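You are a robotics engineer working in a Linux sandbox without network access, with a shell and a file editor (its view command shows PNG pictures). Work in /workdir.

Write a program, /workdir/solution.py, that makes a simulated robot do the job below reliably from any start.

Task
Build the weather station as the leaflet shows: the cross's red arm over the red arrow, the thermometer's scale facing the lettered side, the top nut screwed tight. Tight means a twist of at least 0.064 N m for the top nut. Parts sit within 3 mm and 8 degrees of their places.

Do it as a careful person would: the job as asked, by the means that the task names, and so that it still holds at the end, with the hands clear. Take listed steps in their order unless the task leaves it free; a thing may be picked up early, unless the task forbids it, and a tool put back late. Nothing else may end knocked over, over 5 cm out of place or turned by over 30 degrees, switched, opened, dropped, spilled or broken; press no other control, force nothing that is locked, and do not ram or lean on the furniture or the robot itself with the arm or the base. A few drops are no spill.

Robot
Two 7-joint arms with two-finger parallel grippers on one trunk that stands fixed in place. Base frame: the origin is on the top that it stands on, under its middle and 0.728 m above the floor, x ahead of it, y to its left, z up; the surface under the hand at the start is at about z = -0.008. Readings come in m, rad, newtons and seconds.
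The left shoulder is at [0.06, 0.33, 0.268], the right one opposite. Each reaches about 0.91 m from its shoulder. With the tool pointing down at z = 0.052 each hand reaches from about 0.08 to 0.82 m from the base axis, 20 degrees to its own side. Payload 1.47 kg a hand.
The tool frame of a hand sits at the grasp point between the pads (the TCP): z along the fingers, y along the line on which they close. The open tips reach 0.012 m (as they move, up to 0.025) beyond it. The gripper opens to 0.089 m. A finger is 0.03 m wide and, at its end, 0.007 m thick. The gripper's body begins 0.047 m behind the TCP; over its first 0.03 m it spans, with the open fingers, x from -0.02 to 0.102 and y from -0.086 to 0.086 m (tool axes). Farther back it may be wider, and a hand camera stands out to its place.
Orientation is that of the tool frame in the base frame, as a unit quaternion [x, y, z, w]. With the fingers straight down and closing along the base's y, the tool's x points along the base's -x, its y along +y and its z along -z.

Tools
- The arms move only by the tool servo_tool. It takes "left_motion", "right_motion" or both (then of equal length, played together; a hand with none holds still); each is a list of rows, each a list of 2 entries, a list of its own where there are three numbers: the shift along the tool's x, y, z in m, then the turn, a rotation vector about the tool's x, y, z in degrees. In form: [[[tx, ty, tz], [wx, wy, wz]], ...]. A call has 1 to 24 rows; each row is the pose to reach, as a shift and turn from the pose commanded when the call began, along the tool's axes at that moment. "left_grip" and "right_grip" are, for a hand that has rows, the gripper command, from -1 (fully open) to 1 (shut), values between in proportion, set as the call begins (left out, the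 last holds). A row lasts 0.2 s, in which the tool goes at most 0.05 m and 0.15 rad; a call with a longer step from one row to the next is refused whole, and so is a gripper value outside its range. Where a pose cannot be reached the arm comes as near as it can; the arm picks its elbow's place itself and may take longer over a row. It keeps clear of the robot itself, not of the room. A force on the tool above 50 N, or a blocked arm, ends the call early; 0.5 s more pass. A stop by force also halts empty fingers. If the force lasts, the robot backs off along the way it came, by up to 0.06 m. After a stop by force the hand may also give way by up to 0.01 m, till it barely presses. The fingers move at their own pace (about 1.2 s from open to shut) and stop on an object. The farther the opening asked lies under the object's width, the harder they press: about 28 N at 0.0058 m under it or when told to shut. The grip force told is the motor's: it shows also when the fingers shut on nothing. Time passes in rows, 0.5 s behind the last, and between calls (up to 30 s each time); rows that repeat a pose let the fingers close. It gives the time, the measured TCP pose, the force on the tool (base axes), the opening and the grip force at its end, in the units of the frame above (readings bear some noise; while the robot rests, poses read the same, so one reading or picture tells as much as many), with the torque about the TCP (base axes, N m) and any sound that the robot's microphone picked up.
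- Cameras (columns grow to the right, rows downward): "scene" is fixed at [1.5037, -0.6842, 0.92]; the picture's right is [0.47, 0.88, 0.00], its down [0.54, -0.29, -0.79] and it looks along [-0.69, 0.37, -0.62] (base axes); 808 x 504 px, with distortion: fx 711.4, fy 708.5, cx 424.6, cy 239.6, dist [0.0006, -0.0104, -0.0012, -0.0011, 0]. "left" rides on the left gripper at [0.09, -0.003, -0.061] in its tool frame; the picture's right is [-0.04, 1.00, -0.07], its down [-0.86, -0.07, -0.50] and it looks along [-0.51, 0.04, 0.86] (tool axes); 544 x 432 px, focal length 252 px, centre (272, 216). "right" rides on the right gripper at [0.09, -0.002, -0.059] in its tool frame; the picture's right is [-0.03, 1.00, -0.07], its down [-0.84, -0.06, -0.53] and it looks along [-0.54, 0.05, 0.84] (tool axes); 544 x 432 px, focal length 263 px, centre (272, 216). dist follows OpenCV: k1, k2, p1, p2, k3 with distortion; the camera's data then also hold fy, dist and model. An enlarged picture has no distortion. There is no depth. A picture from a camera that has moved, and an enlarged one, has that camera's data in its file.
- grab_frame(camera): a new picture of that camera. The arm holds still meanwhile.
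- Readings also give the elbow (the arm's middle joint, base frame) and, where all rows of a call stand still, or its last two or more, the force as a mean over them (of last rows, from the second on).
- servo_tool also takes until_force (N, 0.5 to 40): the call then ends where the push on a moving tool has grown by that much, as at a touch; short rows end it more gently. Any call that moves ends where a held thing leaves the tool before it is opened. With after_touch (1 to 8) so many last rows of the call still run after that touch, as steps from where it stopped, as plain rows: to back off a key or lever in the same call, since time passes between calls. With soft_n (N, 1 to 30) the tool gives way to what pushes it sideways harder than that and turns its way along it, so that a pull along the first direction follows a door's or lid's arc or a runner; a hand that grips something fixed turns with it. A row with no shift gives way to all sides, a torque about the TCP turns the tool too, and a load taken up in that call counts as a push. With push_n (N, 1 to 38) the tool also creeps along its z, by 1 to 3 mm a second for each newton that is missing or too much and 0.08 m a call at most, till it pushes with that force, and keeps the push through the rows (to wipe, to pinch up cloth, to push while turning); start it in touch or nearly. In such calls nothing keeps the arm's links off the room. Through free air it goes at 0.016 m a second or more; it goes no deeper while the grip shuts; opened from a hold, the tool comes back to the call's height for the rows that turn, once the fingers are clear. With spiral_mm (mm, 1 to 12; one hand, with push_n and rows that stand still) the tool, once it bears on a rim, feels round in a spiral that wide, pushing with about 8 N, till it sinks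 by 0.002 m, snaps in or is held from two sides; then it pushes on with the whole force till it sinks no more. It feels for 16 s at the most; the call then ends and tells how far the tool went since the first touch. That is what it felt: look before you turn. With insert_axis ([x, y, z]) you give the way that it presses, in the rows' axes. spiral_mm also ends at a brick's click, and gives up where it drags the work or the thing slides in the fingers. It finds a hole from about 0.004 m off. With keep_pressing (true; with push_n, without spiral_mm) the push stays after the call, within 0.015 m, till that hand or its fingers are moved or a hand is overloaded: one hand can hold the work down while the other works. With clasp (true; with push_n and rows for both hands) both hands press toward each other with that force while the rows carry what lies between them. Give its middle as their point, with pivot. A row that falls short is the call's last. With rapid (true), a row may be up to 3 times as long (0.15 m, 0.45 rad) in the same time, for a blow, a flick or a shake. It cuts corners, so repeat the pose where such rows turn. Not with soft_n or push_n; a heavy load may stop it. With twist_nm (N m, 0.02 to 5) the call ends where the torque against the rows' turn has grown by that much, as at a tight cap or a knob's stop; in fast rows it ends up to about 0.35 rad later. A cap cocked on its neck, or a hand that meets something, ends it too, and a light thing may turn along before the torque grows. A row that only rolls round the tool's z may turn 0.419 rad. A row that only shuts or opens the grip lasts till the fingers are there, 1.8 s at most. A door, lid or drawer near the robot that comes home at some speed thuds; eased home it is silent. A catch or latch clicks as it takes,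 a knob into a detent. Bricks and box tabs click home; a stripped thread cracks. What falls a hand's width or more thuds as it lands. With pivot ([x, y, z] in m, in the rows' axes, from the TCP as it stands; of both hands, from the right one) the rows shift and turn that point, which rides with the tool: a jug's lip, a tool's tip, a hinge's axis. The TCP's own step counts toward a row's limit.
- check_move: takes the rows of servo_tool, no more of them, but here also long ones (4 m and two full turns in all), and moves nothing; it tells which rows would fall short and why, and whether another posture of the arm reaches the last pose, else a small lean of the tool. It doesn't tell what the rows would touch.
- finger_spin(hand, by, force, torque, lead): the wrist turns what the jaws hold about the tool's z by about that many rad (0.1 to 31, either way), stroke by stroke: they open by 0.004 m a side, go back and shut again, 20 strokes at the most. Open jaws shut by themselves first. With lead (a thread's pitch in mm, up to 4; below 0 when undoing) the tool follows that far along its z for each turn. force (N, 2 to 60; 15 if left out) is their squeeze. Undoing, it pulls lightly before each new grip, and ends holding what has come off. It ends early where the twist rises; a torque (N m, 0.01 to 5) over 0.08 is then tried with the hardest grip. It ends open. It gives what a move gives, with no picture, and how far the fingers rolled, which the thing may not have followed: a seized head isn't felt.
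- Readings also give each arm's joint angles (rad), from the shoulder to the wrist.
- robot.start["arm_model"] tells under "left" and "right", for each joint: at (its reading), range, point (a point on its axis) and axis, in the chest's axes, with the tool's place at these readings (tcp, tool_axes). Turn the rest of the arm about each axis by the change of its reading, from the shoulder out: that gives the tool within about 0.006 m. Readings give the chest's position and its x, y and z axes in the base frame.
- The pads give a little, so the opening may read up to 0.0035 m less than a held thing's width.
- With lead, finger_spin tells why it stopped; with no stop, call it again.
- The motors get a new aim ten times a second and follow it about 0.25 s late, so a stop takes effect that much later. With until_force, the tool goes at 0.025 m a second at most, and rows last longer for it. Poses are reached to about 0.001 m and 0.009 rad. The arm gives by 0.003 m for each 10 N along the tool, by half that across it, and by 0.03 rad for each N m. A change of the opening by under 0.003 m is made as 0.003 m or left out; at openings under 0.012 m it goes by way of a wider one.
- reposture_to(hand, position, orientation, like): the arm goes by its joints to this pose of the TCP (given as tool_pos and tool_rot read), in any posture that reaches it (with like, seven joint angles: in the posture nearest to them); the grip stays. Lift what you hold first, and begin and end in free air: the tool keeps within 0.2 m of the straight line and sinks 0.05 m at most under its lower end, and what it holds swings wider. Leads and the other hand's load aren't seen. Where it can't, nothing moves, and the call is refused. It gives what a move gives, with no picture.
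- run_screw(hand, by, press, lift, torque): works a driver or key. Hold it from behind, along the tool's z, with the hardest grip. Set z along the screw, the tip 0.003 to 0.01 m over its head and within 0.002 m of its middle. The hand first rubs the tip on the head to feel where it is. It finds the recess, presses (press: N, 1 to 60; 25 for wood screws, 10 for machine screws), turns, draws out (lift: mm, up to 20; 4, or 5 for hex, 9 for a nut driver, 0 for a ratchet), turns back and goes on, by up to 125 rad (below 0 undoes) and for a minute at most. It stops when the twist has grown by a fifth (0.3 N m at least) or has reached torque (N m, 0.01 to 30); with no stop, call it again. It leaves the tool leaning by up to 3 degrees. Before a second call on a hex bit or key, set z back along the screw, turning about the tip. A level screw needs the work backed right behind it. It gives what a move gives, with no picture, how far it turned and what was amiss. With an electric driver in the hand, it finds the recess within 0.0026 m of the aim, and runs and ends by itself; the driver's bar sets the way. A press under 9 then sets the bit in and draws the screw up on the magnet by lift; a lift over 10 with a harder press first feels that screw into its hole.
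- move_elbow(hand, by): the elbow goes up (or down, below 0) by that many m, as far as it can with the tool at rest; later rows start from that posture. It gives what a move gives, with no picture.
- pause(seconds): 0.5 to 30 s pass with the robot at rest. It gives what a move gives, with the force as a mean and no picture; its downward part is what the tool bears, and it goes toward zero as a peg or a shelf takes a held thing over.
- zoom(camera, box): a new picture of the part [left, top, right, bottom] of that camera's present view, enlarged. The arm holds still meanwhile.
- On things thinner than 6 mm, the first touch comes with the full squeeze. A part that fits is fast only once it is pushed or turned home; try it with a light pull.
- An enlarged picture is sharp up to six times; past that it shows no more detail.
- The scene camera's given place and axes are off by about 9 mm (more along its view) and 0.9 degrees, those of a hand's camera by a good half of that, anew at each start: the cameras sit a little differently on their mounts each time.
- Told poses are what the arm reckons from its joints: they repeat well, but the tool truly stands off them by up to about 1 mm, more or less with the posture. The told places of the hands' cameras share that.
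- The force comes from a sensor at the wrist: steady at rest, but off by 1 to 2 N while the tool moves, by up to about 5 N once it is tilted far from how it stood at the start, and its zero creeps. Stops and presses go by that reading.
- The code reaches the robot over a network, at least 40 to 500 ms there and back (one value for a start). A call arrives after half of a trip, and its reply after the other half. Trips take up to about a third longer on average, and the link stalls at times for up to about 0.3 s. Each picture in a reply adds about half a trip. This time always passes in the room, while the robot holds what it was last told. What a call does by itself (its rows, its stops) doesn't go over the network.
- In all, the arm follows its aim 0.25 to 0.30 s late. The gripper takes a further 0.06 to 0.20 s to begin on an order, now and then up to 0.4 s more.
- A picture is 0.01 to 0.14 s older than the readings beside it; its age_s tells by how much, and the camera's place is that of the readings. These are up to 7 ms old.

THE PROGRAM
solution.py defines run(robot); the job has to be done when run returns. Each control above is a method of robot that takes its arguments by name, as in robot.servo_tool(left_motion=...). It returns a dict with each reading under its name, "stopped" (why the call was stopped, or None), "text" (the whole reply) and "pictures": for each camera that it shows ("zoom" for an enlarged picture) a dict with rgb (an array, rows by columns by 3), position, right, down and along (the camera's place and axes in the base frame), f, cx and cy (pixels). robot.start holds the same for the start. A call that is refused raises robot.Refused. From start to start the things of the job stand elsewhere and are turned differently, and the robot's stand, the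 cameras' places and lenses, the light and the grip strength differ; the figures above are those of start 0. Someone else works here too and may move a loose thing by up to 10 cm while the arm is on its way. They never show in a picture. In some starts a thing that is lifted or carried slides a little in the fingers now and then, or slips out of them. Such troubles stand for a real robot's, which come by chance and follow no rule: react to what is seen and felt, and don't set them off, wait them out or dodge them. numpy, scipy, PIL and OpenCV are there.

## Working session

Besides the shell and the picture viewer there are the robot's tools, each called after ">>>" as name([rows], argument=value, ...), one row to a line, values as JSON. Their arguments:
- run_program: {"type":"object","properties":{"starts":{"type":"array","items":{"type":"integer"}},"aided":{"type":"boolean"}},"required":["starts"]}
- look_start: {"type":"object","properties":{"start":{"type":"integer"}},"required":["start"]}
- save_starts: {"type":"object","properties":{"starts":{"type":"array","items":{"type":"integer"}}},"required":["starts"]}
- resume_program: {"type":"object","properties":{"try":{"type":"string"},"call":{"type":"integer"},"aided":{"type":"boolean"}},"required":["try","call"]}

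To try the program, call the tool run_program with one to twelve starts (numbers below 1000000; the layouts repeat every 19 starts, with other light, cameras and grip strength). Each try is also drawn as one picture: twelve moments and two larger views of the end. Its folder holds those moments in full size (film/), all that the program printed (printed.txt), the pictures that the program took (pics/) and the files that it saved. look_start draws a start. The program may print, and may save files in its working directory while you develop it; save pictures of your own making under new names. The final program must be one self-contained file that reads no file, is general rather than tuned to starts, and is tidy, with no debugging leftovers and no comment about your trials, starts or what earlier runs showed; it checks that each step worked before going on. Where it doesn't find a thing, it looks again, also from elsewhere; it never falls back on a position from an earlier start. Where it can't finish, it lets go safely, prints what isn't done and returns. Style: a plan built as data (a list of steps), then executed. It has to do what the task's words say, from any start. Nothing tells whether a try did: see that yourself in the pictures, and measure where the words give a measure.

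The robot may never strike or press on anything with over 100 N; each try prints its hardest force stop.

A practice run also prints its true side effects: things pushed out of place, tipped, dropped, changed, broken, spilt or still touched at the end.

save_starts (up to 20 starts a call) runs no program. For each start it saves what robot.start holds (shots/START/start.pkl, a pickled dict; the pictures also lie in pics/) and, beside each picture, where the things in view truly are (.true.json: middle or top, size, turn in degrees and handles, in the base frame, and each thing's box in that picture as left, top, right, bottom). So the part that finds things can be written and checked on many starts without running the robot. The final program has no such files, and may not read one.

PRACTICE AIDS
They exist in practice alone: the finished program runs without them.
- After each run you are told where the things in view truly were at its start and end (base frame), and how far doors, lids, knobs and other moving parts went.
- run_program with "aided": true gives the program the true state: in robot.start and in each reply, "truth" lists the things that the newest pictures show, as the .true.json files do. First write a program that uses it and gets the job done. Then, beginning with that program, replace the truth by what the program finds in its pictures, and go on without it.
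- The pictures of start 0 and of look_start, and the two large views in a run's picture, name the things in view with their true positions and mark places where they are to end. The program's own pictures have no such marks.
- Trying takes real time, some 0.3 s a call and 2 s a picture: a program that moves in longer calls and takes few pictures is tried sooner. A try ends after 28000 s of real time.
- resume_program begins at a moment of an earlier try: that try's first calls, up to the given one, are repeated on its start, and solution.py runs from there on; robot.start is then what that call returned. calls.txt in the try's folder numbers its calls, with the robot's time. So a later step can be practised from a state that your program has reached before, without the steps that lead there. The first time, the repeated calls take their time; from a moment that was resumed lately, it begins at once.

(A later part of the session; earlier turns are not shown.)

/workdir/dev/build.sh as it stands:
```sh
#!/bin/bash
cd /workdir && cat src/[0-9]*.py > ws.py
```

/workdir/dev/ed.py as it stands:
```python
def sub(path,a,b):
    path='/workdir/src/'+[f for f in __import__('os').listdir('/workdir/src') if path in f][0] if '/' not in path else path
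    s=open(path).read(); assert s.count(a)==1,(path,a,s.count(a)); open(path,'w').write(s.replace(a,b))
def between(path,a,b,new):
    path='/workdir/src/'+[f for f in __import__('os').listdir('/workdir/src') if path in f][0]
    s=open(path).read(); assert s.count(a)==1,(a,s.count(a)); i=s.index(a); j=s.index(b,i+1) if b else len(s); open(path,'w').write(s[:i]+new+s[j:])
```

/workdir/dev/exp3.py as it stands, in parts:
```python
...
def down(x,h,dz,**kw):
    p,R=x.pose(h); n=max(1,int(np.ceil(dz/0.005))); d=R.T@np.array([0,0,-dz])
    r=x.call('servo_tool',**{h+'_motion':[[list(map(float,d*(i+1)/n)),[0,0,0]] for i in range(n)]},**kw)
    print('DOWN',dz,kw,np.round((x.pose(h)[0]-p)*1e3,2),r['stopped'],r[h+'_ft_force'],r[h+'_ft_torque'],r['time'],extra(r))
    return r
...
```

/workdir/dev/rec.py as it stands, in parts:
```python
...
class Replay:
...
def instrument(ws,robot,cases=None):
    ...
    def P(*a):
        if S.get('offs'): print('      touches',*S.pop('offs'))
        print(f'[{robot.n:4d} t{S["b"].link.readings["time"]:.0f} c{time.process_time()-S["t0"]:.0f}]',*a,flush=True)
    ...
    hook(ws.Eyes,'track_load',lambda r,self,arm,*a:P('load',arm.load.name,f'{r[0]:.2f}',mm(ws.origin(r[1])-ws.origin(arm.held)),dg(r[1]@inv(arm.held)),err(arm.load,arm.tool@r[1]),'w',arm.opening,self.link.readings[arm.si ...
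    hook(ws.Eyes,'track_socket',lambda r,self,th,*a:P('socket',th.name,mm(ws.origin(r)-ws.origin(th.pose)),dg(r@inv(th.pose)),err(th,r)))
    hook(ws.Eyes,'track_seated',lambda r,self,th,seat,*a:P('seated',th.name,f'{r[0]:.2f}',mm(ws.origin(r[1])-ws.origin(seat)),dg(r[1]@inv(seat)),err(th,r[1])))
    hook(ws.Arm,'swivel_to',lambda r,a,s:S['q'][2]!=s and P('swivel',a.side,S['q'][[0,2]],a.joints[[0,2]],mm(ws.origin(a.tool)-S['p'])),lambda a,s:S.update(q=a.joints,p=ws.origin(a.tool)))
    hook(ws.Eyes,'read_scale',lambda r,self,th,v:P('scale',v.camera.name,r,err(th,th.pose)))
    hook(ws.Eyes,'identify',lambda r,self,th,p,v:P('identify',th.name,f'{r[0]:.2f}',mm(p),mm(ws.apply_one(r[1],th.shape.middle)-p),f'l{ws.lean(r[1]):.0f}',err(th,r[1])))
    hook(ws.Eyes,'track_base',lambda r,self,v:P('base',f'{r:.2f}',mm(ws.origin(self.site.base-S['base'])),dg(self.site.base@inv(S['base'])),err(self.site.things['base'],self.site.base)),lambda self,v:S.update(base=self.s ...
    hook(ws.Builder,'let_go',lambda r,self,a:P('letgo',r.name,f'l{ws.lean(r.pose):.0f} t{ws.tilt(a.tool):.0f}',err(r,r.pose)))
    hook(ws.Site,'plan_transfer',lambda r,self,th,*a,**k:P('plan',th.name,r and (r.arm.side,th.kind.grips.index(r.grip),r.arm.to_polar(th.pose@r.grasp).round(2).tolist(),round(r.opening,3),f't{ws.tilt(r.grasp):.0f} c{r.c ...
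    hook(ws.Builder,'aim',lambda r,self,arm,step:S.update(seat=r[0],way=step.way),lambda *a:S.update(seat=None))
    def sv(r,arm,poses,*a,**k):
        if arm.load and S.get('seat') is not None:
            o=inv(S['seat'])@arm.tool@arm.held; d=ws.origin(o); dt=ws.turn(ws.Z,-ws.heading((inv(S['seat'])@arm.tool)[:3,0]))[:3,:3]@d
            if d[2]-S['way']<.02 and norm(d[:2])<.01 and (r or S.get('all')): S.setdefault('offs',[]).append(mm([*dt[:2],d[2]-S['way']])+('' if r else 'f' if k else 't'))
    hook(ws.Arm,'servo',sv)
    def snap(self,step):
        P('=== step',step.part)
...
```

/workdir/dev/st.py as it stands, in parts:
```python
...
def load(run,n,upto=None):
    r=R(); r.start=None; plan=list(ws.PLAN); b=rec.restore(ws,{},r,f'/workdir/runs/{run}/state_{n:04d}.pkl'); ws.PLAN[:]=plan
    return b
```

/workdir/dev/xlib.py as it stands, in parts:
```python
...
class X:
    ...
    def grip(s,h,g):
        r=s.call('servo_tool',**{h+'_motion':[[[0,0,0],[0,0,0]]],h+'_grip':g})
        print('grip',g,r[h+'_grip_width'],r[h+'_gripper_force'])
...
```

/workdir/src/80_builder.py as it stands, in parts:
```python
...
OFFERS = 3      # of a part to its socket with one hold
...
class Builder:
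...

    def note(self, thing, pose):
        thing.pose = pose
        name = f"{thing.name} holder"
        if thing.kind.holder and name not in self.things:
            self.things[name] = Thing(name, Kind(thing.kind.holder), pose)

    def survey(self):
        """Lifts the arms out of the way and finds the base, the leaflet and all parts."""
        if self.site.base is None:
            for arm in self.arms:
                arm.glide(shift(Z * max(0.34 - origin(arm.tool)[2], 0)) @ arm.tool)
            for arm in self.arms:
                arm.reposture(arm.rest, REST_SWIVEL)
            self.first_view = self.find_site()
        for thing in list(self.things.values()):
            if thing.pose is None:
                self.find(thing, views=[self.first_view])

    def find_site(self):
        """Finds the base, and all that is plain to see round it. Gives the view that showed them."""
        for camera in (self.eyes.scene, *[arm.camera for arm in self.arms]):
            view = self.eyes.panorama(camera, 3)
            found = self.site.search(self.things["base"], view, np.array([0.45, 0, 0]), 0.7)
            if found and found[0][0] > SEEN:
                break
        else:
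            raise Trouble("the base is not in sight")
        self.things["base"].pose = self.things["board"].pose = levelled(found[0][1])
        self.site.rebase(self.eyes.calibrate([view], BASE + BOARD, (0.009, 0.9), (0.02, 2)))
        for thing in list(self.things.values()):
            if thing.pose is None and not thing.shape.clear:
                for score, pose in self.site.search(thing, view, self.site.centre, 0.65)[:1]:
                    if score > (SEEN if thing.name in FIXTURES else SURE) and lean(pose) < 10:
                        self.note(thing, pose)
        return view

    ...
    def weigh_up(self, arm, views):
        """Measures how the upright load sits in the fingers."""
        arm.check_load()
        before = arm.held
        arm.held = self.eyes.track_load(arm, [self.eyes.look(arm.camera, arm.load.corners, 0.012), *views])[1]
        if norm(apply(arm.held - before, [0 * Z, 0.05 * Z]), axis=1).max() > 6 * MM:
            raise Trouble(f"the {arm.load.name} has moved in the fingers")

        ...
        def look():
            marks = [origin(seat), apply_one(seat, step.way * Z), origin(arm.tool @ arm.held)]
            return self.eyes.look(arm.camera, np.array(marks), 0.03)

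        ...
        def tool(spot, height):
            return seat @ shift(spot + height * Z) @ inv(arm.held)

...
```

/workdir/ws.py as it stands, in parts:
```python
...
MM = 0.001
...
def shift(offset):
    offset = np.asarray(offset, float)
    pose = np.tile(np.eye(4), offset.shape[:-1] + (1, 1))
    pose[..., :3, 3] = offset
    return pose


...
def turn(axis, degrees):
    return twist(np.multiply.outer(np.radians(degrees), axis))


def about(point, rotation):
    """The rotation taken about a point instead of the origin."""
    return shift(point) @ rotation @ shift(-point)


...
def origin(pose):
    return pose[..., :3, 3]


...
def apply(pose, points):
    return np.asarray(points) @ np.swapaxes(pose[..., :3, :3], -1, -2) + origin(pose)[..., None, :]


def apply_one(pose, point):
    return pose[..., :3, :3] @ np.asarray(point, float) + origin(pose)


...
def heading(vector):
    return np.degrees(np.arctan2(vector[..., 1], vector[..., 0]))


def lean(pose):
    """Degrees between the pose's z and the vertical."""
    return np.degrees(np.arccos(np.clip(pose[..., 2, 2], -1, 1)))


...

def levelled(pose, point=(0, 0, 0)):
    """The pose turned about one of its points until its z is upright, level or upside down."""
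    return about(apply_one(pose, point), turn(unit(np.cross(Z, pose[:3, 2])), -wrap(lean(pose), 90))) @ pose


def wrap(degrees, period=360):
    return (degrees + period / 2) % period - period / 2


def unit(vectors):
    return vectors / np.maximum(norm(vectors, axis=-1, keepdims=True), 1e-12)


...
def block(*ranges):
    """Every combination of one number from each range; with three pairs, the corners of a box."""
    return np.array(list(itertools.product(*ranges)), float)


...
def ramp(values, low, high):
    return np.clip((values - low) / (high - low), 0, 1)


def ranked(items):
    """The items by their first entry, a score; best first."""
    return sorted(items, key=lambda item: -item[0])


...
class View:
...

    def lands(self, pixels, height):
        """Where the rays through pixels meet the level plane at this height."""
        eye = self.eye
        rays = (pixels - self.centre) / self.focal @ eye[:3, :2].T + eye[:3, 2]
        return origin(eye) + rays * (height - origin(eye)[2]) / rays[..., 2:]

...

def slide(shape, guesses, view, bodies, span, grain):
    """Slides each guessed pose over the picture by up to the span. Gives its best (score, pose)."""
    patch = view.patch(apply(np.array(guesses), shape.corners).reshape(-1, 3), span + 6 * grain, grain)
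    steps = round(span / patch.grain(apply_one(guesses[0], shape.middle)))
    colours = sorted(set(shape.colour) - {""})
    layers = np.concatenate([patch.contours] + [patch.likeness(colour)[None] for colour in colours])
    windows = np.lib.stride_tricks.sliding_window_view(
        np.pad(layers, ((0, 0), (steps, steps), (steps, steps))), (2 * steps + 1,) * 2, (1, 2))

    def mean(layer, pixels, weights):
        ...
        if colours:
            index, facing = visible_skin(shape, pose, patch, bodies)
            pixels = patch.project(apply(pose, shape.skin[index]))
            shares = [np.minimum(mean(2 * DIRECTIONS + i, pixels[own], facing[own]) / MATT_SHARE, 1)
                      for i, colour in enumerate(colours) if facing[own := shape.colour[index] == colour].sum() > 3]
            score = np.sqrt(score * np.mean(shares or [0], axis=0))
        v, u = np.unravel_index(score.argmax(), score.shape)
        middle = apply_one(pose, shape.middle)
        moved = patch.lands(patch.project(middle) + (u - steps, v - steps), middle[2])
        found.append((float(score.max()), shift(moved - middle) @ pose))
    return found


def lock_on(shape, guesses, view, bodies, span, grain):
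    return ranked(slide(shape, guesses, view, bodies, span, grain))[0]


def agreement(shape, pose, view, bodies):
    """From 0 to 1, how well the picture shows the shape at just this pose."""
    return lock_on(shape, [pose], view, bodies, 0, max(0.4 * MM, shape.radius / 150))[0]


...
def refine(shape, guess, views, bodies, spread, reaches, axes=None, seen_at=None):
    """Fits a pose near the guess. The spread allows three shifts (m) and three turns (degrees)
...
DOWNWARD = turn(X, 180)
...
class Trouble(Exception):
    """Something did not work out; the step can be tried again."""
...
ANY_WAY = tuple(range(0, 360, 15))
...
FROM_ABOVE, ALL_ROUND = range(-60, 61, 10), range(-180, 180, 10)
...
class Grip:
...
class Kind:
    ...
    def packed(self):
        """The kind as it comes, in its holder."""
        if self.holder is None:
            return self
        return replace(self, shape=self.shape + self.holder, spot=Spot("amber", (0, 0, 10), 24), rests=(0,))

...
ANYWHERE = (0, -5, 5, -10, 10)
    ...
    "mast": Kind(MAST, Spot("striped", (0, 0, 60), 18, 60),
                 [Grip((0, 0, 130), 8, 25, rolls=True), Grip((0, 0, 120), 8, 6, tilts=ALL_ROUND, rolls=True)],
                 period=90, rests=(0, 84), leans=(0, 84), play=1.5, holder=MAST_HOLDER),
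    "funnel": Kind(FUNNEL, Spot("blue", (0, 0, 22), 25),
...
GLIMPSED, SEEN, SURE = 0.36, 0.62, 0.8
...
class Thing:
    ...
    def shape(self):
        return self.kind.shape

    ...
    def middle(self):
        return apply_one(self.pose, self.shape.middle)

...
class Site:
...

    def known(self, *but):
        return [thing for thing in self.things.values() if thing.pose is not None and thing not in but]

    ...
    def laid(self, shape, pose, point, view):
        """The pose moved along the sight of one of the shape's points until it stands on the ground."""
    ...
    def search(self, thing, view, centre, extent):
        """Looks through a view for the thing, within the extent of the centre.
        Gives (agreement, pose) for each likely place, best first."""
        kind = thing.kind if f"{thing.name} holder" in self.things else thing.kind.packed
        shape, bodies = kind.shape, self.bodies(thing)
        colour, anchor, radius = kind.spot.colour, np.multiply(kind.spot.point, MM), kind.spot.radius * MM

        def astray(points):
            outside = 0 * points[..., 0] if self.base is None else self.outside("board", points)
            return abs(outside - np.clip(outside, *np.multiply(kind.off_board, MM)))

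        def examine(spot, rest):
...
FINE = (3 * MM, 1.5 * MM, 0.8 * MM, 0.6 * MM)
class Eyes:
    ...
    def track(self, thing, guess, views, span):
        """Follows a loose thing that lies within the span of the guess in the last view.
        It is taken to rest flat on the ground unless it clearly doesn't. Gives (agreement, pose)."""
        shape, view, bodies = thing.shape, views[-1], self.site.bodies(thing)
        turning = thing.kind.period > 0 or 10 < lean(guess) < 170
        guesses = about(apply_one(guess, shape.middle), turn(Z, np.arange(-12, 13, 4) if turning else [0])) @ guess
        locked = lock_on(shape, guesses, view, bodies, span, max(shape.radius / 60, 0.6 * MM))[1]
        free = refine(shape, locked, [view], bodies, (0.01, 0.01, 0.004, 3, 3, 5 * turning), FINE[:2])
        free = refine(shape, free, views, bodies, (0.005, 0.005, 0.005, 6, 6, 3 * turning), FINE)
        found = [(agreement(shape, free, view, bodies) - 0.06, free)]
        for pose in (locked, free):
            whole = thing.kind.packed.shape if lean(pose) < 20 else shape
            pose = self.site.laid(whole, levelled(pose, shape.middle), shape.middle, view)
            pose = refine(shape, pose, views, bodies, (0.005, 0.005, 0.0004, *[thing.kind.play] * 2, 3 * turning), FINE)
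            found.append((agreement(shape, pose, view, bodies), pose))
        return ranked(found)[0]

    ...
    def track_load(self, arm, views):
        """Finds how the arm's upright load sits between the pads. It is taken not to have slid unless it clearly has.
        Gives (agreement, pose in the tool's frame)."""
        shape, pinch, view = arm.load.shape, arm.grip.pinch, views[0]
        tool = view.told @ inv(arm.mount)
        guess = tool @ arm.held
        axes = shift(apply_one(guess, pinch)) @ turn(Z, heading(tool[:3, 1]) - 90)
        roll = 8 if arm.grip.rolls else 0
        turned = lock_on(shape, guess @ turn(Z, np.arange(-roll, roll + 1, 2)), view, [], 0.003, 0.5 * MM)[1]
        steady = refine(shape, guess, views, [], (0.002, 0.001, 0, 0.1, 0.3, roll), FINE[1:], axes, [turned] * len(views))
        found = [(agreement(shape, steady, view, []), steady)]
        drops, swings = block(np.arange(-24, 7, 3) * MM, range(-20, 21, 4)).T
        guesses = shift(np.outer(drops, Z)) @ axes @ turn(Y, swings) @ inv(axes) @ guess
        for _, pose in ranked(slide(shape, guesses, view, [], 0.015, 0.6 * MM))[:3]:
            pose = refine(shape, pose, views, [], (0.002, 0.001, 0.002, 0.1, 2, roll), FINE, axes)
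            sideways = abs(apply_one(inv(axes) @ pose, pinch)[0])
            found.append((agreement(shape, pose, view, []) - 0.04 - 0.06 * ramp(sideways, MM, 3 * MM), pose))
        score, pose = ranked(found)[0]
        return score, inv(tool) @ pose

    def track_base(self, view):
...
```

```bash
cd /workdir && cat dev/lg.sh; sed -n '/SPOILT/,$p' runs/023_start2/out.txt | grep -E "search|identify|plan|Troub|SPOI|letgo|scale|seated|touches|load|base" | cut -c1-165; echo; sed -n '/SPOILT/,$p' runs/023_start3/out.txt | grep -vE "===|swivel" | cut -c1-165 | head -40
```

```text
#!/bin/bash
# lg.sh RUN [from-regex] [n]
sed -e "s/servo_tool //; s/ [a-z0-9 (]*hand): the force on the tool changed by as much as was asked/ touch/" /workdir/runs/$1/out.txt | awk -v p="${2:-.}" '$0~p{f=1} f' | head -${3:-200} | cut -c1-330
SPOILT tube
[  55 t113 c24] search tube scene ['0.83 (604.4 83.2 23.5) l90', '0.41 (677.3 183.4 23.5) l90', '0.41 (595.0 236.3 3.5) l0']
[  66 t145 c29] identify tube 0.83 (624.6 114.8 23.5) (0.6 -0.5 0.4) l90 ERR(0.2 0.3 0.9) yaw0 tilt90/90
[  66 t145 c29] plan tube ('left', 0, [-18.46, 0.61, 0.04, -104.76, -39.27, 8.27], 0.058, 't50 c13')
[  78 t178 c30] base 0.96 (0.0 0.0 0.0) (0.0 0.0 -0.0) ERR(-0.5 0.3 0.5) yaw-0 tilt0/0
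[  80 t178 c30] load tube 0.27 (-13.6 -0.0 16.0) (0.0 -0.3 -0.0) ERR(20.8 0.1 1.3) yaw-0 tilt0/0 w 0.0396 18.6
Trouble: the tube has moved in the fingers
[  83 t185 c30] base 0.85 (2.0 1.8 -0.0) (0.0 -0.0 0.5) ERR(1.5 2.1 0.5) yaw0 tilt0/0
[  85 t185 c30] load tube 0.29 (-0.7 0.1 0.8) (0.0 -0.1 -0.0) ERR(21.2 0.5 1.6) yaw0 tilt0/0 w 0.0396 19.0
[  87 t188 c30] socket base (-2.3 -1.9 0.3) (-0.0 -0.1 -0.5) ERR(-0.7 0.2 0.8) yaw-0 tilt0/0
Trouble: the tube did not go home
      touches (0.1 0.3 1.0) (-0.2 -0.6 1.0) (-1.0 0.5 0.8) (0.8 -0.1 0.8) (-0.2 0.4 0.7) (-0.6 -0.3 0.9) (0.3 -0.8 1.0) (0.9 1.4 0.9) (-0.3 0.3 0.9) (0.1 0.9 1.1) (0
[ 175 t328 c31] base 0.94 (-1.2 -2.0 -0.0) (0.0 -0.0 -0.5) ERR(0.3 0.1 0.5) yaw-0 tilt0/0
[ 177 t328 c31] load tube 0.16 (-230.8 -7.2 288.3) (0.0 7.6 0.0) ERR(395.4 8.3 -11.1) yaw0 tilt8/1 w 0.0396 18.8
Trouble: the tube has moved in the fingers
[ 178 t333 c32] plan tube ('left', 0, [-22.97, 0.53, 0.03, -157.0, 11.76, -27.6], 0.058, 't60 c15')
[ 178 t333 c33] plan tube ('right', 0, [42.87, 0.68, 0.04, 107.16, -28.65, -8.89], 0.058, 't60 c18')
[ 178 t333 c34] plan tube ('left', 0, [-20.17, 0.54, 0.04, 140.2, -19.17, -23.07], 0.058, 't60 c14')
[ 178 t333 c34] plan tube ('left', 0, [-23.72, 0.55, 0.04, -126.25, 24.22, -17.71], 0.058, 't60 c13')
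[ 178 t333 c35] plan tube ('left', 0, [-19.42, 0.55, 0.04, 109.45, -28.27, -10.03], 0.058, 't60 c13')
[ 178 t333 c35] plan tube ('left', 0, [-23.97, 0.62, 0.04, 174.0, -3.09, -29.84], 0.058, 't60 c14')
[ 178 t333 c36] plan tube ('left', 0, [-25.1, 0.62, 0.04, -154.87, 12.78, -27.14], 0.058, 't60 c14')
[ 178 t333 c36] plan tube ('left', 0, [-22.91, 0.63, 0.04, 142.94, -18.05, -23.97], 0.058, 't60 c14')
[ 183 t358 c37] letgo tube l90 t33 ERR(-16.3 13.6 -4.7) yaw-0 tilt90/90
Trouble: the tube has to be taken anew
[ 192 t381 c41] identify tube 0.85 (579.7 121.6 18.3) (15.6 -14.1 5.7) l90 ERR(-0.7 -0.5 1.0) yaw-0 tilt90/90
[ 192 t381 c42] plan tube ('left', 0, [-24.8, 0.57, 0.04, -108.99, 27.56, -11.86], 0.058, 't60 c13')
[ 207 t418 c43] base 0.87 (0.5 0.8 -0.0) (-0.0 -0.0 -0.5) ERR(0.8 1.0 0.5) yaw-1 tilt0/0
[ 209 t418 c43] load tube 0.87 (-0.0 0.2 -0.1) (-0.0 -0.2 -0.0) ERR(0.2 0.9 0.6) yaw-0 tilt0/0 w 0.04 19.3
[ 211 t422 c43] socket base (0.2 0.1 -0.0) (0.0 -0.0 0.1) ERR(1.0 1.1 0.5) yaw-1 tilt0/0
      touches (0.6 -0.3 -3.5) (0.3 0.5 -17.1)
[ 219 t440 c43] letgo tube l0 t60 ERR(0.5 0.6 0.9) yaw-0 tilt0/0
[ 221 t442 c43] seated tube 0.90 (0.5 -1.3 0.0) (-0.3 0.0 -0.0) ERR(0.7 -0.1 -0.0) yaw-0 tilt0/0
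[ 221 t442 c45] plan funnel ('left', 0, [-1.42, 0.53, 0.04, 106.78, -0.06, -0.02], 0.073, 't0 c3')
[ 234 t477 c46] letgo funnel l49 t49 ERR(8.0 -7.8 186.0) yaw-0 tilt49/60
SPOILT funnel
[ 246 t486 c47] search funnel scene ['0.87 (608.7 83.4 17.4) l58']
[ 257 t516 c55] identify funnel 0.90 (597.0 89.4 25.6) (1.1 1.0 -1.3) l60 ERR(0.1 -0.6 0.3) yaw-0 tilt60/59
[ 257 t516 c55] plan funnel ('left', 0, [-23.65, 0.58, 0.04, 3.64, -11.47, -9.98], 0.073, 't50 c9')
[ 269 t550 c56] base 0.96 (-1.1 -0.9 0.0) (-0.0 -0.0 0.3) ERR(-0.3 0.1 0.5) yaw-0 tilt0/0
[ 271 t550 c56] load funnel 0.91 (-0.3 0.2 0.4) (0.0 0.1 -0.0) ERR(1.6 -0.5 1.1) yaw-0 tilt1/1 w 0.054 18.4
      touches (-0.1 0.2 -9.9)
[ 278 t566 c56] letgo funnel l0 t50 ERR(1.6 0.2 1.0) yaw-0 tilt0/0
[ 280 t568 c56] seated funnel 0.96 (-2.5 -0.2 0.0) (0.0 0.2 0.0) ERR(-0.9 0.3 0.9) yaw-0 tilt1/0
[ 280 t568 c57] plan thermometer ('left', 0, [-31.9, 0.46, 0.1, 109.16, -0.07, 0.2], 0.026, 't0 c3')
[ 294 t600 c57] letgo thermometer l40 t40 ERR(-24.2 44.0 135.3) yaw-6 tilt40/74
SPOILT thermometer
[ 306 t609 c71] search thermometer scene ['0.67 (395.8 422.9 -1.5) l90', '0.64 (526.3 86.0 7.5) l90', '0.62 (312.7 440.5 -1.5) l90']
[ 314 t646 c81] identify thermometer 0.96 (552.4 49.4 7.5) (-1.5 -11.0 15.9) l74 ERR(-0.1 -0.6 0.4) yaw-0 tilt74/74
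[ 314 t646 c81] plan thermometer None
[ 316 t658 c82] plan thermometer None
[ 316 t658 c83] plan thermometer ('left', 1, [-30.92, 0.59, 0.05, 149.67, -24.5, -6.55], 0.048, 't90 c32')
[ 325 t676 c84] plan thermometer ('left', 1, [-24.15, 0.57, 0.03, -65.85, 27.38, 12.27], 0.048, 't60 c22')
[ 325 t676 c84] plan thermometer ('left', 1, [-19.2, 0.57, 0.03, 79.2, -29.47, 5.62], 0.048, 't60 c22')
[ 325 t676 c84] plan thermometer ('left', 1, [-24.36, 0.56, 0.03, 84.36, 29.85, -2.95], 0.048, 't60 c23')
[ 325 t676 c84] plan thermometer ('left', 1, [-19.3, 0.55, 0.03, 109.3, -28.31, -9.91], 0.048, 't60 c23')
[ 325 t676 c85] plan thermometer ('left', 1, [-23.87, 0.55, 0.03, -126.13, 24.23, -17.69], 0.048, 't60 c23')
[ 325 t676 c85] plan thermometer ('left', 1, [-20.13, 0.54, 0.03, -39.87, -0.0, 0.0], 0.048, 't90 c30')
[ 325 t676 c85] plan thermometer ('right', 1, [42.36, 0.67, 0.03, 137.64, -20.21, -22.17], 0.048, 't60 c26')
[ 325 t676 c86] plan thermometer ('right', 1, [42.96, 0.68, 0.03, 107.04, -28.68, -8.79], 0.048, 't60 c27')
[ 325 t676 c86] plan thermometer ('left', 1, [-25.21, 0.62, 0.03, -154.79, 12.78, -27.14], 0.048, 't60 c24')
[ 325 t676 c86] plan thermometer ('left', 1, [-24.0, 0.62, 0.03, 174.0, -3.13, -29.84], 0.048, 't60 c24')
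[ 325 t676 c87] plan thermometer ('left', 1, [-22.87, 0.63, 0.03, 142.87, -18.11, -23.92], 0.048, 't60 c24')
[ 325 t676 c87] plan thermometer ('left', 1, [-22.14, 0.64, 0.03, 112.14, -27.79, -11.31], 0.048, 't60 c24')
[ 325 t676 c87] plan thermometer ('left', 1, [-22.0, 0.65, 0.03, 82.0, -29.71, 4.18], 0.048, 't60 c23')
[ 325 t676 c88] plan thermometer ('right', 1, [32.02, 0.7, 0.03, -122.02, 25.43, -15.91], 0.048, 't60 c29')
[ 325 t676 c88] plan thermometer ('left', 1, [-26.5, 0.64, 0.03, -93.5, 29.94, -1.83], 0.048, 't60 c23')
[ 325 t676 c88] plan thermometer ('left', 1, [-26.12, 0.63, 0.03, 56.12, 24.91, -16.72], 0.048, 't60 c24')
[ 325 t676 c89] plan thermometer ('right', 1, [38.83, 0.69, 0.03, -98.83, 29.64, -4.6], 0.048, 't60 c29')
[ 325 t676 c89] plan thermometer ('left', 1, [-19.77, 0.58, 0.03, 49.77, -22.9, 19.38], 0.048, 't60 c22')
[ 325 t676 c90] plan thermometer ('left', 1, [-22.48, 0.66, 0.03, 52.48, -0.0, -0.0], 0.048, 't90 c31')
[ 325 t676 c90] plan thermometer ('left', 1, [-25.5, 0.67, 0.03, -34.5, -0.0, 0.0], 0.048, 't90 c31')
[ 325 t676 c90] plan thermometer ('left', 1, [-34.75, 0.7, 0.03, 4.75, 2.48, -29.9], 0.048, 't60 c26')
[ 325 t676 c91] plan thermometer ('left', 1, [-33.69, 0.7, 0.03, 153.69, -13.3, -26.89], 0.048, 't60 c25')
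[ 325 t676 c91] plan thermometer ('left', 1, [-35.77, 0.7, 0.03, 35.77, 17.53, -24.34], 0.048, 't60 c25')
[ 329 t698 c91] letgo thermometer l90 t0 ERR(0.5 -1.7 -0.3) yaw-0 tilt90/90
[ 330 t700 c92] plan thermometer None
[ 330 t700 c92] plan thermometer ('left', 1, [-24.12, 0.57, 0.03, -65.83, 27.59, 12.19], 0.048, 't60 c22')
[ 345 t733 c93] load thermometer 0.90 (-0.3 -0.1 -0.5) (0.0 -0.1 0.0) ERR(-0.8 -1.0 -0.5) yaw1 tilt0/0 w 0.03 24.5
[ 349 t745 c93] letgo thermometer l0 t60 ERR(-0.0 -0.1 -0.2) yaw1 tilt0/1
[ 351 t747 c93] scale scene None ERR(-1.0 -1.1 -0.2) yaw1 tilt0/1
[ 354 t757 c93] scale left scale ERR(-1.0 -1.1 -0.2) yaw1 tilt0/1
[ 354 t757 c93] plan thermometer ('left', 0, [-21.8, 0.56, 0.1, -8.24, 0.16, 0.02], 0.026, 't0 c3')
[ 365 t780 c94] base 0.97 (0.0 0.0 0.0) (0.0 0.0 0.0) ERR(-0.3 0.1 0.5) yaw-0 tilt0/0
[ 367 t780 c94] load thermometer 0.91 (-0.3 0.3 0.0) (0.0 0.1 -0.0) ERR(0.2 -0.1 3.9) yaw-0 tilt0/0 w 0.0081 24.9
[ 369 t784 c94] socket base (-0.8 -0.9 -1.1) (-0.1 0.0 0.0) ERR(-1.0 -0.8 -0.6) yaw-0 tilt0/0
      touches (-0.4 -0.8 5.2) (1.1 0.5 3.6) (-1.0 0.2 5.2) (1.0 -0.7 -12.6)
[ 383 t811 c94] letgo thermometer l0 t0 ERR(1.0 0.1 4.6) yaw-0 tilt0/0
[ 385 t813 c94] seated thermometer 0.84 (-0.7 0.7 0.0) (1.2 0.1 -0.1) ERR(-1.3 -0.9 -0.7) yaw-1 tilt1/0
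[ 386 t813 c94] scale scene scale ERR(-1.3 -0.9 -0.7) yaw-1 tilt1/0

SPOILT mast
[  70 t162 c35] search mast scene ['0.61 (388.7 -582.5 -2.2) l0', '0.58 (444.8 -566.9 -2.1) l0', '0.57 (398.5 -666.8 3.6) l84']
[  77 t201 c38] identify mast 0.40 (345.6 -326.0 20.5) (-41.5 -52.6 8.5) l67 ERR(-78.9 -94.6 12.0) yaw6 tilt67/95
[  87 t234 c42] identify mast 0.27 (388.8 -582.4 72.8) (7.3 -38.2 47.9) l78 ERR(13.1 -336.6 103.7) yaw-37 tilt78/95
[  96 t258 c45] identify mast 0.32 (444.8 -566.9 72.9) (6.6 -12.7 97.0) l34 ERR(68.4 -295.6 152.8) yaw-25 tilt34/95
[ 102 t269 c53] search mast right ['0.53 (361.7 -412.6 12.7) l84', '0.46 (266.4 -61.7 -2.1) l0', '0.44 (507.6 -402.3 12.6) l84']
[ 111 t299 c57] identify mast 0.42 (311.9 -357.0 20.5) (-5.0 -12.9 -28.9) l57 ERR(-76.1 -86.0 -25.5) yaw23 tilt57/95
[ 120 t331 c60] identify mast 0.42 (575.7 -432.6 20.5) (-19.7 3.5 3.3) l3 ERR(173.0 -145.1 6.8) yaw36 tilt3/95
[ 131 t363 c63] identify mast 0.52 (266.3 -61.7 72.9) (-18.3 31.8 -65.9) l26 ERR(-135.0 254.1 -10.1) yaw-32 tilt26/95
[ 136 t370 c71] search mast right ['0.56 (454.0 -257.8 12.7) l84', '0.53 (648.0 -231.5 3.6) l84', '0.44 (322.6 -337.5 6.9) l0']
[ 143 t402 c75] identify mast 0.61 (382.8 -280.1 20.5) (1.4 -1.4 -10.6) l93 ERR(1.2 2.4 -7.1) yaw-4 tilt93/95
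[ 152 t434 c78] identify mast 0.26 (721.4 -245.1 11.5) (-41.2 -12.6 78.3) l105 ERR(297.2 26.3 72.8) yaw-31 tilt105/95
[ 162 t464 c82] identify mast 0.38 (322.5 -337.4 81.9) (-16.8 -54.3 -88.0) l104 ERR(-77.2 -107.7 -23.1) yaw36 tilt104/95
Trouble: the mast is nowhere to be seen
[ 174 t478 c98] search mast scene ['0.64 (429.5 -553.4 -2.1) l0', '0.63 (454.4 -243.5 12.7) l84', '0.62 (389.0 -581.1 -2.1) l0']
[ 180 t514 c101] identify mast 0.79 (388.8 -278.9 20.5) (-4.3 -4.0 -4.8) l95 ERR(1.4 1.2 -1.3) yaw-0 tilt95/95
[ 180 t514 c102] plan mast None
[ 182 t520 c102] track mast 0.79 (-0.0 -0.9 -2.7) (-3.2 3.4 -0.7) ERR(0.8 0.9 1.8) yaw-2 tilt91/95
[ 183 t520 c102] track cross 0.93 (0.1 3.1 -0.2) (0.0 -0.0 -0.1) ERR(0.3 -0.3 -0.3) yaw0 tilt0/0
[ 184 t520 c102] track mast holder 0.97 (-0.8 0.4 0.2) (-0.1 -0.1 -0.0) 
[ 184 t520 c102] plan mast None
[ 184 t520 c104] plan mast ('left', 1, [-65.89, 0.69, 0.04, 90.48, 0.7, -1.56], 0.018, 't90 c31')
[ 191 t547 c105] track cross 0.92 (2.3 -1.6 0.2) (-0.1 0.0 0.0) ERR(-0.1 -0.1 -1.1) yaw-0 tilt0/0
[ 192 t547 c105] track mast holder 0.98 (2.8 -0.9 0.5) (0.1 0.3 0.1) 
[ 193 t547 c105] track mast 0.79 (2.7 0.3 1.7) (1.1 -1.1 1.3) ERR(2.2 0.9 0.6) yaw-1 tilt92/95
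[ 195 t552 c105] track mast 0.76 (-1.2 -0.3 -4.2) (0.4 -0.2 0.2) ERR(1.2 0.4 -4.0) yaw-1 tilt92/95
Trouble: the mast has to be taken another way
[ 196 t557 c106] plan mast None
[ 201 t572 c106] track mast 0.75 (-0.7 2.8 4.3) (-0.8 -0.0 0.7) ERR(2.9 1.2 1.7) yaw0 tilt92/95
[ 202 t572 c106] track cross 0.95 (-2.5 1.5 -0.2) (0.1 -0.1 -0.0) ERR(0.2 -0.4 -0.3) yaw0 tilt0/0
[ 203 t572 c106] track mast holder 0.97 (-2.8 0.8 -0.7) (-0.1 0.1 0.0) 
[ 203 t572 c107] plan mast None
[ 203 t572 c109] plan mast ('right', 1, [5.43, 0.29, 0.04, 21.34, -0.59, -2.52], 0.018, 't90 c34')
[ 206 t580 c109] track cross 0.95 (-0.4 0.4 -0.0) (-0.1 0.0 -0.0) ERR(-0.1 0.0 -0.3) yaw0 tilt0/0
[ 207 t580 c109] track mast holder 0.97 (-0.2 0.6 0.2) (0.1 -0.2 -0.0) 
[ 208 t580 c109] track mast 0.70 (0.3 -0.1 -0.5) (-0.3 0.2 -0.8) ERR(2.8 2.0 1.6) yaw-1 tilt92/95
[ 210 t586 c110] track mast 0.78 (0.0 -0.0 1.8) (0.5 -1.5 0.0) ERR(2.9 1.9 1.4) yaw-0 tilt93/95
Trouble: the mast has to be taken another way
[ 211 t591 c110] plan mast None
[ 213 t594 c110] track mast 0.74 (-2.7 -2.3 -10.1) (-0.5 1.1 -0.0) ERR(0.2 -0.3 -7.0) yaw-0 tilt92/95
```

```bash
cd /workdir && cat > /tmp/e.py <<'EOF'
from ed import *
sub('30_vis','''    def lands(self, pixels, height):
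        """Where the rays through pixels meet the level plane at this height."""''','''    def lands(self, pixels, height, up=Z):
        """Where the rays through pixels meet the plane at this height."""''')
sub('30_vis','rays * (height - origin(eye)[2]) / rays[..., 2:]','rays * (height - origin(eye) @ up) / (rays @ up)[..., None]')
sub('30_vis','''def slide(shape, guesses, view, bodies, span, grain):
    """Slides each guessed pose over the picture by up to the span. Gives its best (score, pose)."""''','''def slide(shape, guesses, view, bodies, span, grain, up=Z):
    """Slides each guessed pose over the picture by up to the span, at its height. Gives its best (score, pose)."""''')
sub('30_vis','(u - steps, v - steps), middle[2])','(u - steps, v - steps), middle @ up, up)')
sub('30_vis','''def lock_on(shape, guesses, view, bodies, span, grain):
    return ranked(slide(shape, guesses, view, bodies, span, grain))[0]''','''def lock_on(shape, guesses, view, bodies, span, grain, up=Z):
    return ranked(slide(shape, guesses, view, bodies, span, grain, up))[0]''')
between('70_eyes','        axes = shift(apply_one(guess, pinch))','        score, pose = ranked(found)[0]','''        axes = shift(apply_one(guess, pinch) - origin(tool)) @ tool @ DOWNWARD
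        up, roll = axes[:3, 2], 8 * arm.grip.rolls
        guesses = guess @ turn(Z, np.arange(-roll * arm.offers ** 2, roll * arm.offers ** 2 + 1, 2))
        turned = lock_on(shape, guesses, view, [], 0.003, 0.5 * MM, up)[1]
        steady = refine(shape, shift(origin(guess - turned)) @ turned, views, [], (0.002, 0.001, 0, 0.1, 0.3, roll),
                        FINE[1:], shift(origin(axes)) @ turn(Z, heading(tool[:3, 1]) - 90), [turned] * len(views))
        found = [(agreement(shape, steady, view, []), steady)]
        drops, swings = block(np.arange(-24, 7, 3) * MM, range(-20, 21, 4)).T
        guesses = axes @ shift(np.outer(drops, Z)) @ turn(Y, swings) @ inv(axes) @ guess
        for _, pose in ranked(slide(shape, guesses, view, [], 0.015, 0.6 * MM, up))[:3]:
            pose = refine(shape, pose, views, [], (0.002, 0.001, 0.002, 0.1, 2, roll), FINE, axes)
            sideways = abs(apply_one(inv(axes) @ pose, pinch)[0])
            found.append((agreement(shape, pose, view, []) - 0.04 - 0.06 * ramp(sideways, MM, 3 * MM), pose))
''')
between('70_eyes','        axes = shift(apply_one(guess, pinch) -','        score, pose = ranked(found)[0]','''        axes = shift(apply_one(guess, pinch)) @ turn(Z, heading(tool[:3, 1]) - 90)
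        up, roll = -tool[:3, 2], 8 * arm.grip.rolls
        widest = roll * max(arm.offers, 1) ** 2
        turned = lock_on(shape, guess @ turn(Z, np.arange(-widest, widest + 1, 2)), view, [], 0.003, 0.5 * MM, up)[1]
        steady = refine(shape, shift(origin(guess - turned)) @ turned, views, [], (0.002, 0.001, 0, 0.1, 0.3, roll),
                        FINE[1:], axes, [turned] * len(views))
        found = [(agreement(shape, steady, view, []), steady)]
        drops, swings = block(np.arange(-24, 7, 3) * MM, range(-20, 21, 4)).T
        guesses = shift(np.outer(drops, up)) @ axes @ turn(Y, swings) @ inv(axes) @ guess
        for _, pose in ranked(slide(shape, guesses, view, [], 0.015, 0.6 * MM, up))[:3]:
            pose = refine(shape, pose, views, [], (0.002, 0.001, 0.002, 0.1, 2, roll), FINE, axes)
            sideways = abs(apply_one(inv(axes) @ pose, pinch)[0])
            found.append((agreement(shape, pose, view, []) - 0.04 - 0.06 * ramp(sideways, MM, 3 * MM), pose))
''')
sub('10_geo','''def levelled(pose, point=(0, 0, 0)):
    """The pose turned about one of its points until its z is upright, level or upside down."""
    return about(apply_one(pose, point), turn(unit(np.cross(Z, pose[:3, 2])), -wrap(lean(pose), 90))) @ pose''','''def levelled(pose, point=(0, 0, 0), leans=(0,)):
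    """The pose turned about one of its points until it has the nearest of the leans."""
    angle = min(np.abs(leans) - lean(pose), key=abs)
    return about(apply_one(pose, point), turn(unit(np.cross(Z, pose[:3, 2])), angle)) @ pose''')
sub('70_eyes','''        for pose in (locked, free):
            whole = thing.kind.packed.shape if lean(pose) < 20 else shape
            pose = self.site.laid(whole, levelled(pose, shape.middle), shape.middle, view)
''','''        holder = self.site.holder(thing)
        whole = thing.kind.packed.shape if holder and norm(origin(holder.pose - free)) < 0.02 else shape
        for pose in (locked, free):
            pose = self.site.laid(whole, levelled(pose, shape.middle, thing.kind.rests), shape.middle, view)
''')
sub('60_site','''    def known(self''','''    def holder(self, thing):
        return self.things.get(f"{thing.name} holder")

    def note(self, thing, pose):
        """Takes a thing as found. Where a thing is first found, there is also its holder."""
        thing.pose = pose
        if thing.kind.holder and not self.holder(thing):
            holder = Thing(f"{thing.name} holder", Kind(thing.kind.holder), pose)
            self.things[holder.name] = holder

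    def known(self''')
sub('60_site','if f"{thing.name} holder" in self.things else','if self.holder(thing) else')
between('80_b','    def note(','    def survey(','')
p='/workdir/src/80_builder.py'; s=open(p).read().replace('self.note(','self.site.note('); open(p,'w').write(s)
for f in('rec','lay','fl'):
    p=f'/workdir/dev/{f}.py'; s=open(p).read().replace('b.note(','b.site.note('); open(p,'w').write(s)
sub('50_plan','''Grip((0, 0, 120), 8, 6, tilts=ALL_ROUND, rolls=True)],
                 period=90, rests=(0, 84), leans=(0, 84)''','''Grip((0, 0, 100), 8, 4, ANY_WAY, ANYWHERE, ALL_ROUND, rolls=True)],
                 period=90, rests=(0, 95), leans=(0, 95)''')
sub('80_b','''        before = arm.held
        arm.held = self.eyes.track_load(arm, [self.eyes.look(arm.camera, arm.load.corners, 0.012), *views])[1]
        if norm(apply(arm.held - before, [0 * Z, 0.05 * Z]), axis=1).max() > 6 * MM:
''','''        score, held = self.eyes.track_load(arm, [self.eyes.look(arm.camera, arm.load.corners, 0.012), *views])
        if score < GLIMPSED and self.site.daring < 1:
            arm.offers = OFFERS
            raise Trouble(f"it is not clear how the {arm.load.name} sits in the fingers")
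        before, arm.held = arm.held, held
        if norm(apply(held - before, [0 * Z, 0.05 * Z]), axis=1).max() > 6 * MM:
''')
sub('/workdir/dev/rec.py',"lambda r,self,th,*a,**k:P('plan'","lambda r,self,th,*a,**k:th in self.things.values() and P('plan'")
EOF
dev/py /tmp/e.py; bash dev/build.sh; dev/py pf.py mast 6
```

```text
mast 95 ~g1l5>L95t5f0=>L0 ~g1r35>L0t60f0 ~g1r5>L95t5f0=>L0 ~g1r35>L0t60f0 ~g1r5>L95t5f0=>L0 ~g1r5>L95t5f0=>L0 18s
```

>>> run_program(starts=[3,5], aided=true)

```text
start 3: the program ran to its end; ended at 2117 s after 745 calls; force stops 0; side effects: none; picture: runs/024_start3/film.png
truly, at the start (base frame, m): mast middle [0.371, -0.204, 0.086], turned 178.0 degrees; direction cross middle [0.312, -0.372, 0.015], turned -133.0 degrees; spacer middle [0.402, -0.161, 0.015], turned 122.0 degrees; wind vane middle [0.549, -0.426, 0.02], turned -34.0 degrees; spacer middle [0.338, 0.25, 0.006], turned 129.0 degrees; wind cup rotor middle [0.685, 0.348, 0.02], turned -18.0 degrees; rain tube middle [0.438, 0.121, 0.044], turned -79.0 degrees; rain funnel middle [0.618, 0.182, 0.022], turned -42.0 degrees; thermometer middle [0.438, 0.185, 0.056], turned -100.0 degrees; top nut middle [0.571, 0.414, 0.006], turned -115.0 degrees; leaflet middle [0.197, -0.021, 0.13], turned 88.0 degrees; weather station base middle [0.494, -0.022, 0.021], turned 80.0 degrees; grey work board middle [0.513, -0.025, 0.012], turned 80.0 degrees
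truly, at the end (base frame, m): mast middle [0.494, -0.022, 0.092], turned -99.0 degrees; direction cross middle [0.494, -0.022, 0.085], turned 81.0 degrees; spacer middle [0.402, -0.161, 0.015], turned 122.0 degrees; wind vane middle [0.469, 0.164, 0.023], turned -3.0 degrees; spacer middle [0.494, -0.022, 0.101], turned 97.0 degrees; wind cup rotor middle [0.685, 0.348, 0.02], turned -18.0 degrees; rain tube middle [0.438, 0.121, 0.044], turned -79.0 degrees; rain funnel middle [0.618, 0.182, 0.022], turned -42.0 degrees; thermometer middle [0.438, 0.186, 0.056], turned -100.0 degrees; top nut middle [0.571, 0.414, 0.006], turned -115.0 degrees; orange t-shirt middle [0.385, 0.597, 0.008], its own corners (two of the hem, then the upper outer ends) [[0.376, 0.71, 0.011], [0.45, 0.696, 0.005], [0.455, 0.615, 0.007], [0.327, 0.636, 0.008]], the middle of its top edge [0.399, 0.707, 0.007], 28% lying open
3 placed; 13 troubles; Not fitted: vane, upper spacer, rotor, nut.

start 5: the program ran to its end; ended at 1087 s after 373 calls; force stops 0; side effects: none; picture: runs/024_start5/film.png
truly, at the start (base frame, m): mast middle [0.371, -0.174, 0.079], turned 75.0 degrees; direction cross middle [0.313, -0.274, 0.008], turned -176.0 degrees; spacer middle [0.553, -0.207, 0.008], turned -16.0 degrees; wind vane middle [0.549, -0.294, 0.013], turned -102.0 degrees; spacer middle [0.645, 0.215, 0.008], turned 179.0 degrees; wind cup rotor middle [0.505, 0.276, 0.013], turned -146.0 degrees; rain tube middle [0.379, 0.197, 0.037], turned 44.0 degrees; rain funnel middle [0.394, 0.349, 0.015], turned 145.0 degrees; thermometer middle [0.425, 0.218, 0.049], turned -98.0 degrees; top nut middle [0.59, 0.159, 0.008], turned -124.0 degrees; weather station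 base middle [0.488, 0.012, 0.014], turned 82.0 degrees; leaflet middle [0.192, 0.115, 0.123], turned 81.0 degrees; grey work board middle [0.508, 0.009, 0.005], turned 82.0 degrees; orange t-shirt middle [0.359, 0.627, 0.001], its own corners (two of the hem, then the upper outer ends) [[0.346, 0.74, 0.004], [0.421, 0.728, -0.002], [0.428, 0.647, 0.0], [0.3, 0.665, 0.001]], the middle of its top edge [0.369, 0.738, 0.0], 28% lying open
truly, at the end (base frame, m): mast middle [0.635, -0.03, 0.009], turned 121.0 degrees; direction cross middle [0.313, -0.274, 0.008], turned -176.0 degrees; spacer middle [0.553, -0.207, 0.008], turned -16.0 degrees; wind vane middle [0.549, -0.294, 0.013], turned -102.0 degrees; spacer middle [0.645, 0.215, 0.008], turned 179.0 degrees; wind cup rotor middle [0.505, 0.276, 0.013], turned -146.0 degrees; rain tube middle [0.379, 0.197, 0.037], turned 44.0 degrees; rain funnel middle [0.394, 0.349, 0.015], turned 145.0 degrees; thermometer middle [0.425, 0.218, 0.049], turned -98.0 degrees; top nut middle [0.59, 0.159, 0.008], turned -124.0 degrees
0 placed; 8 troubles; Not fitted: mast, cross, lower spacer, vane, upper spacer, rotor, nut.
```

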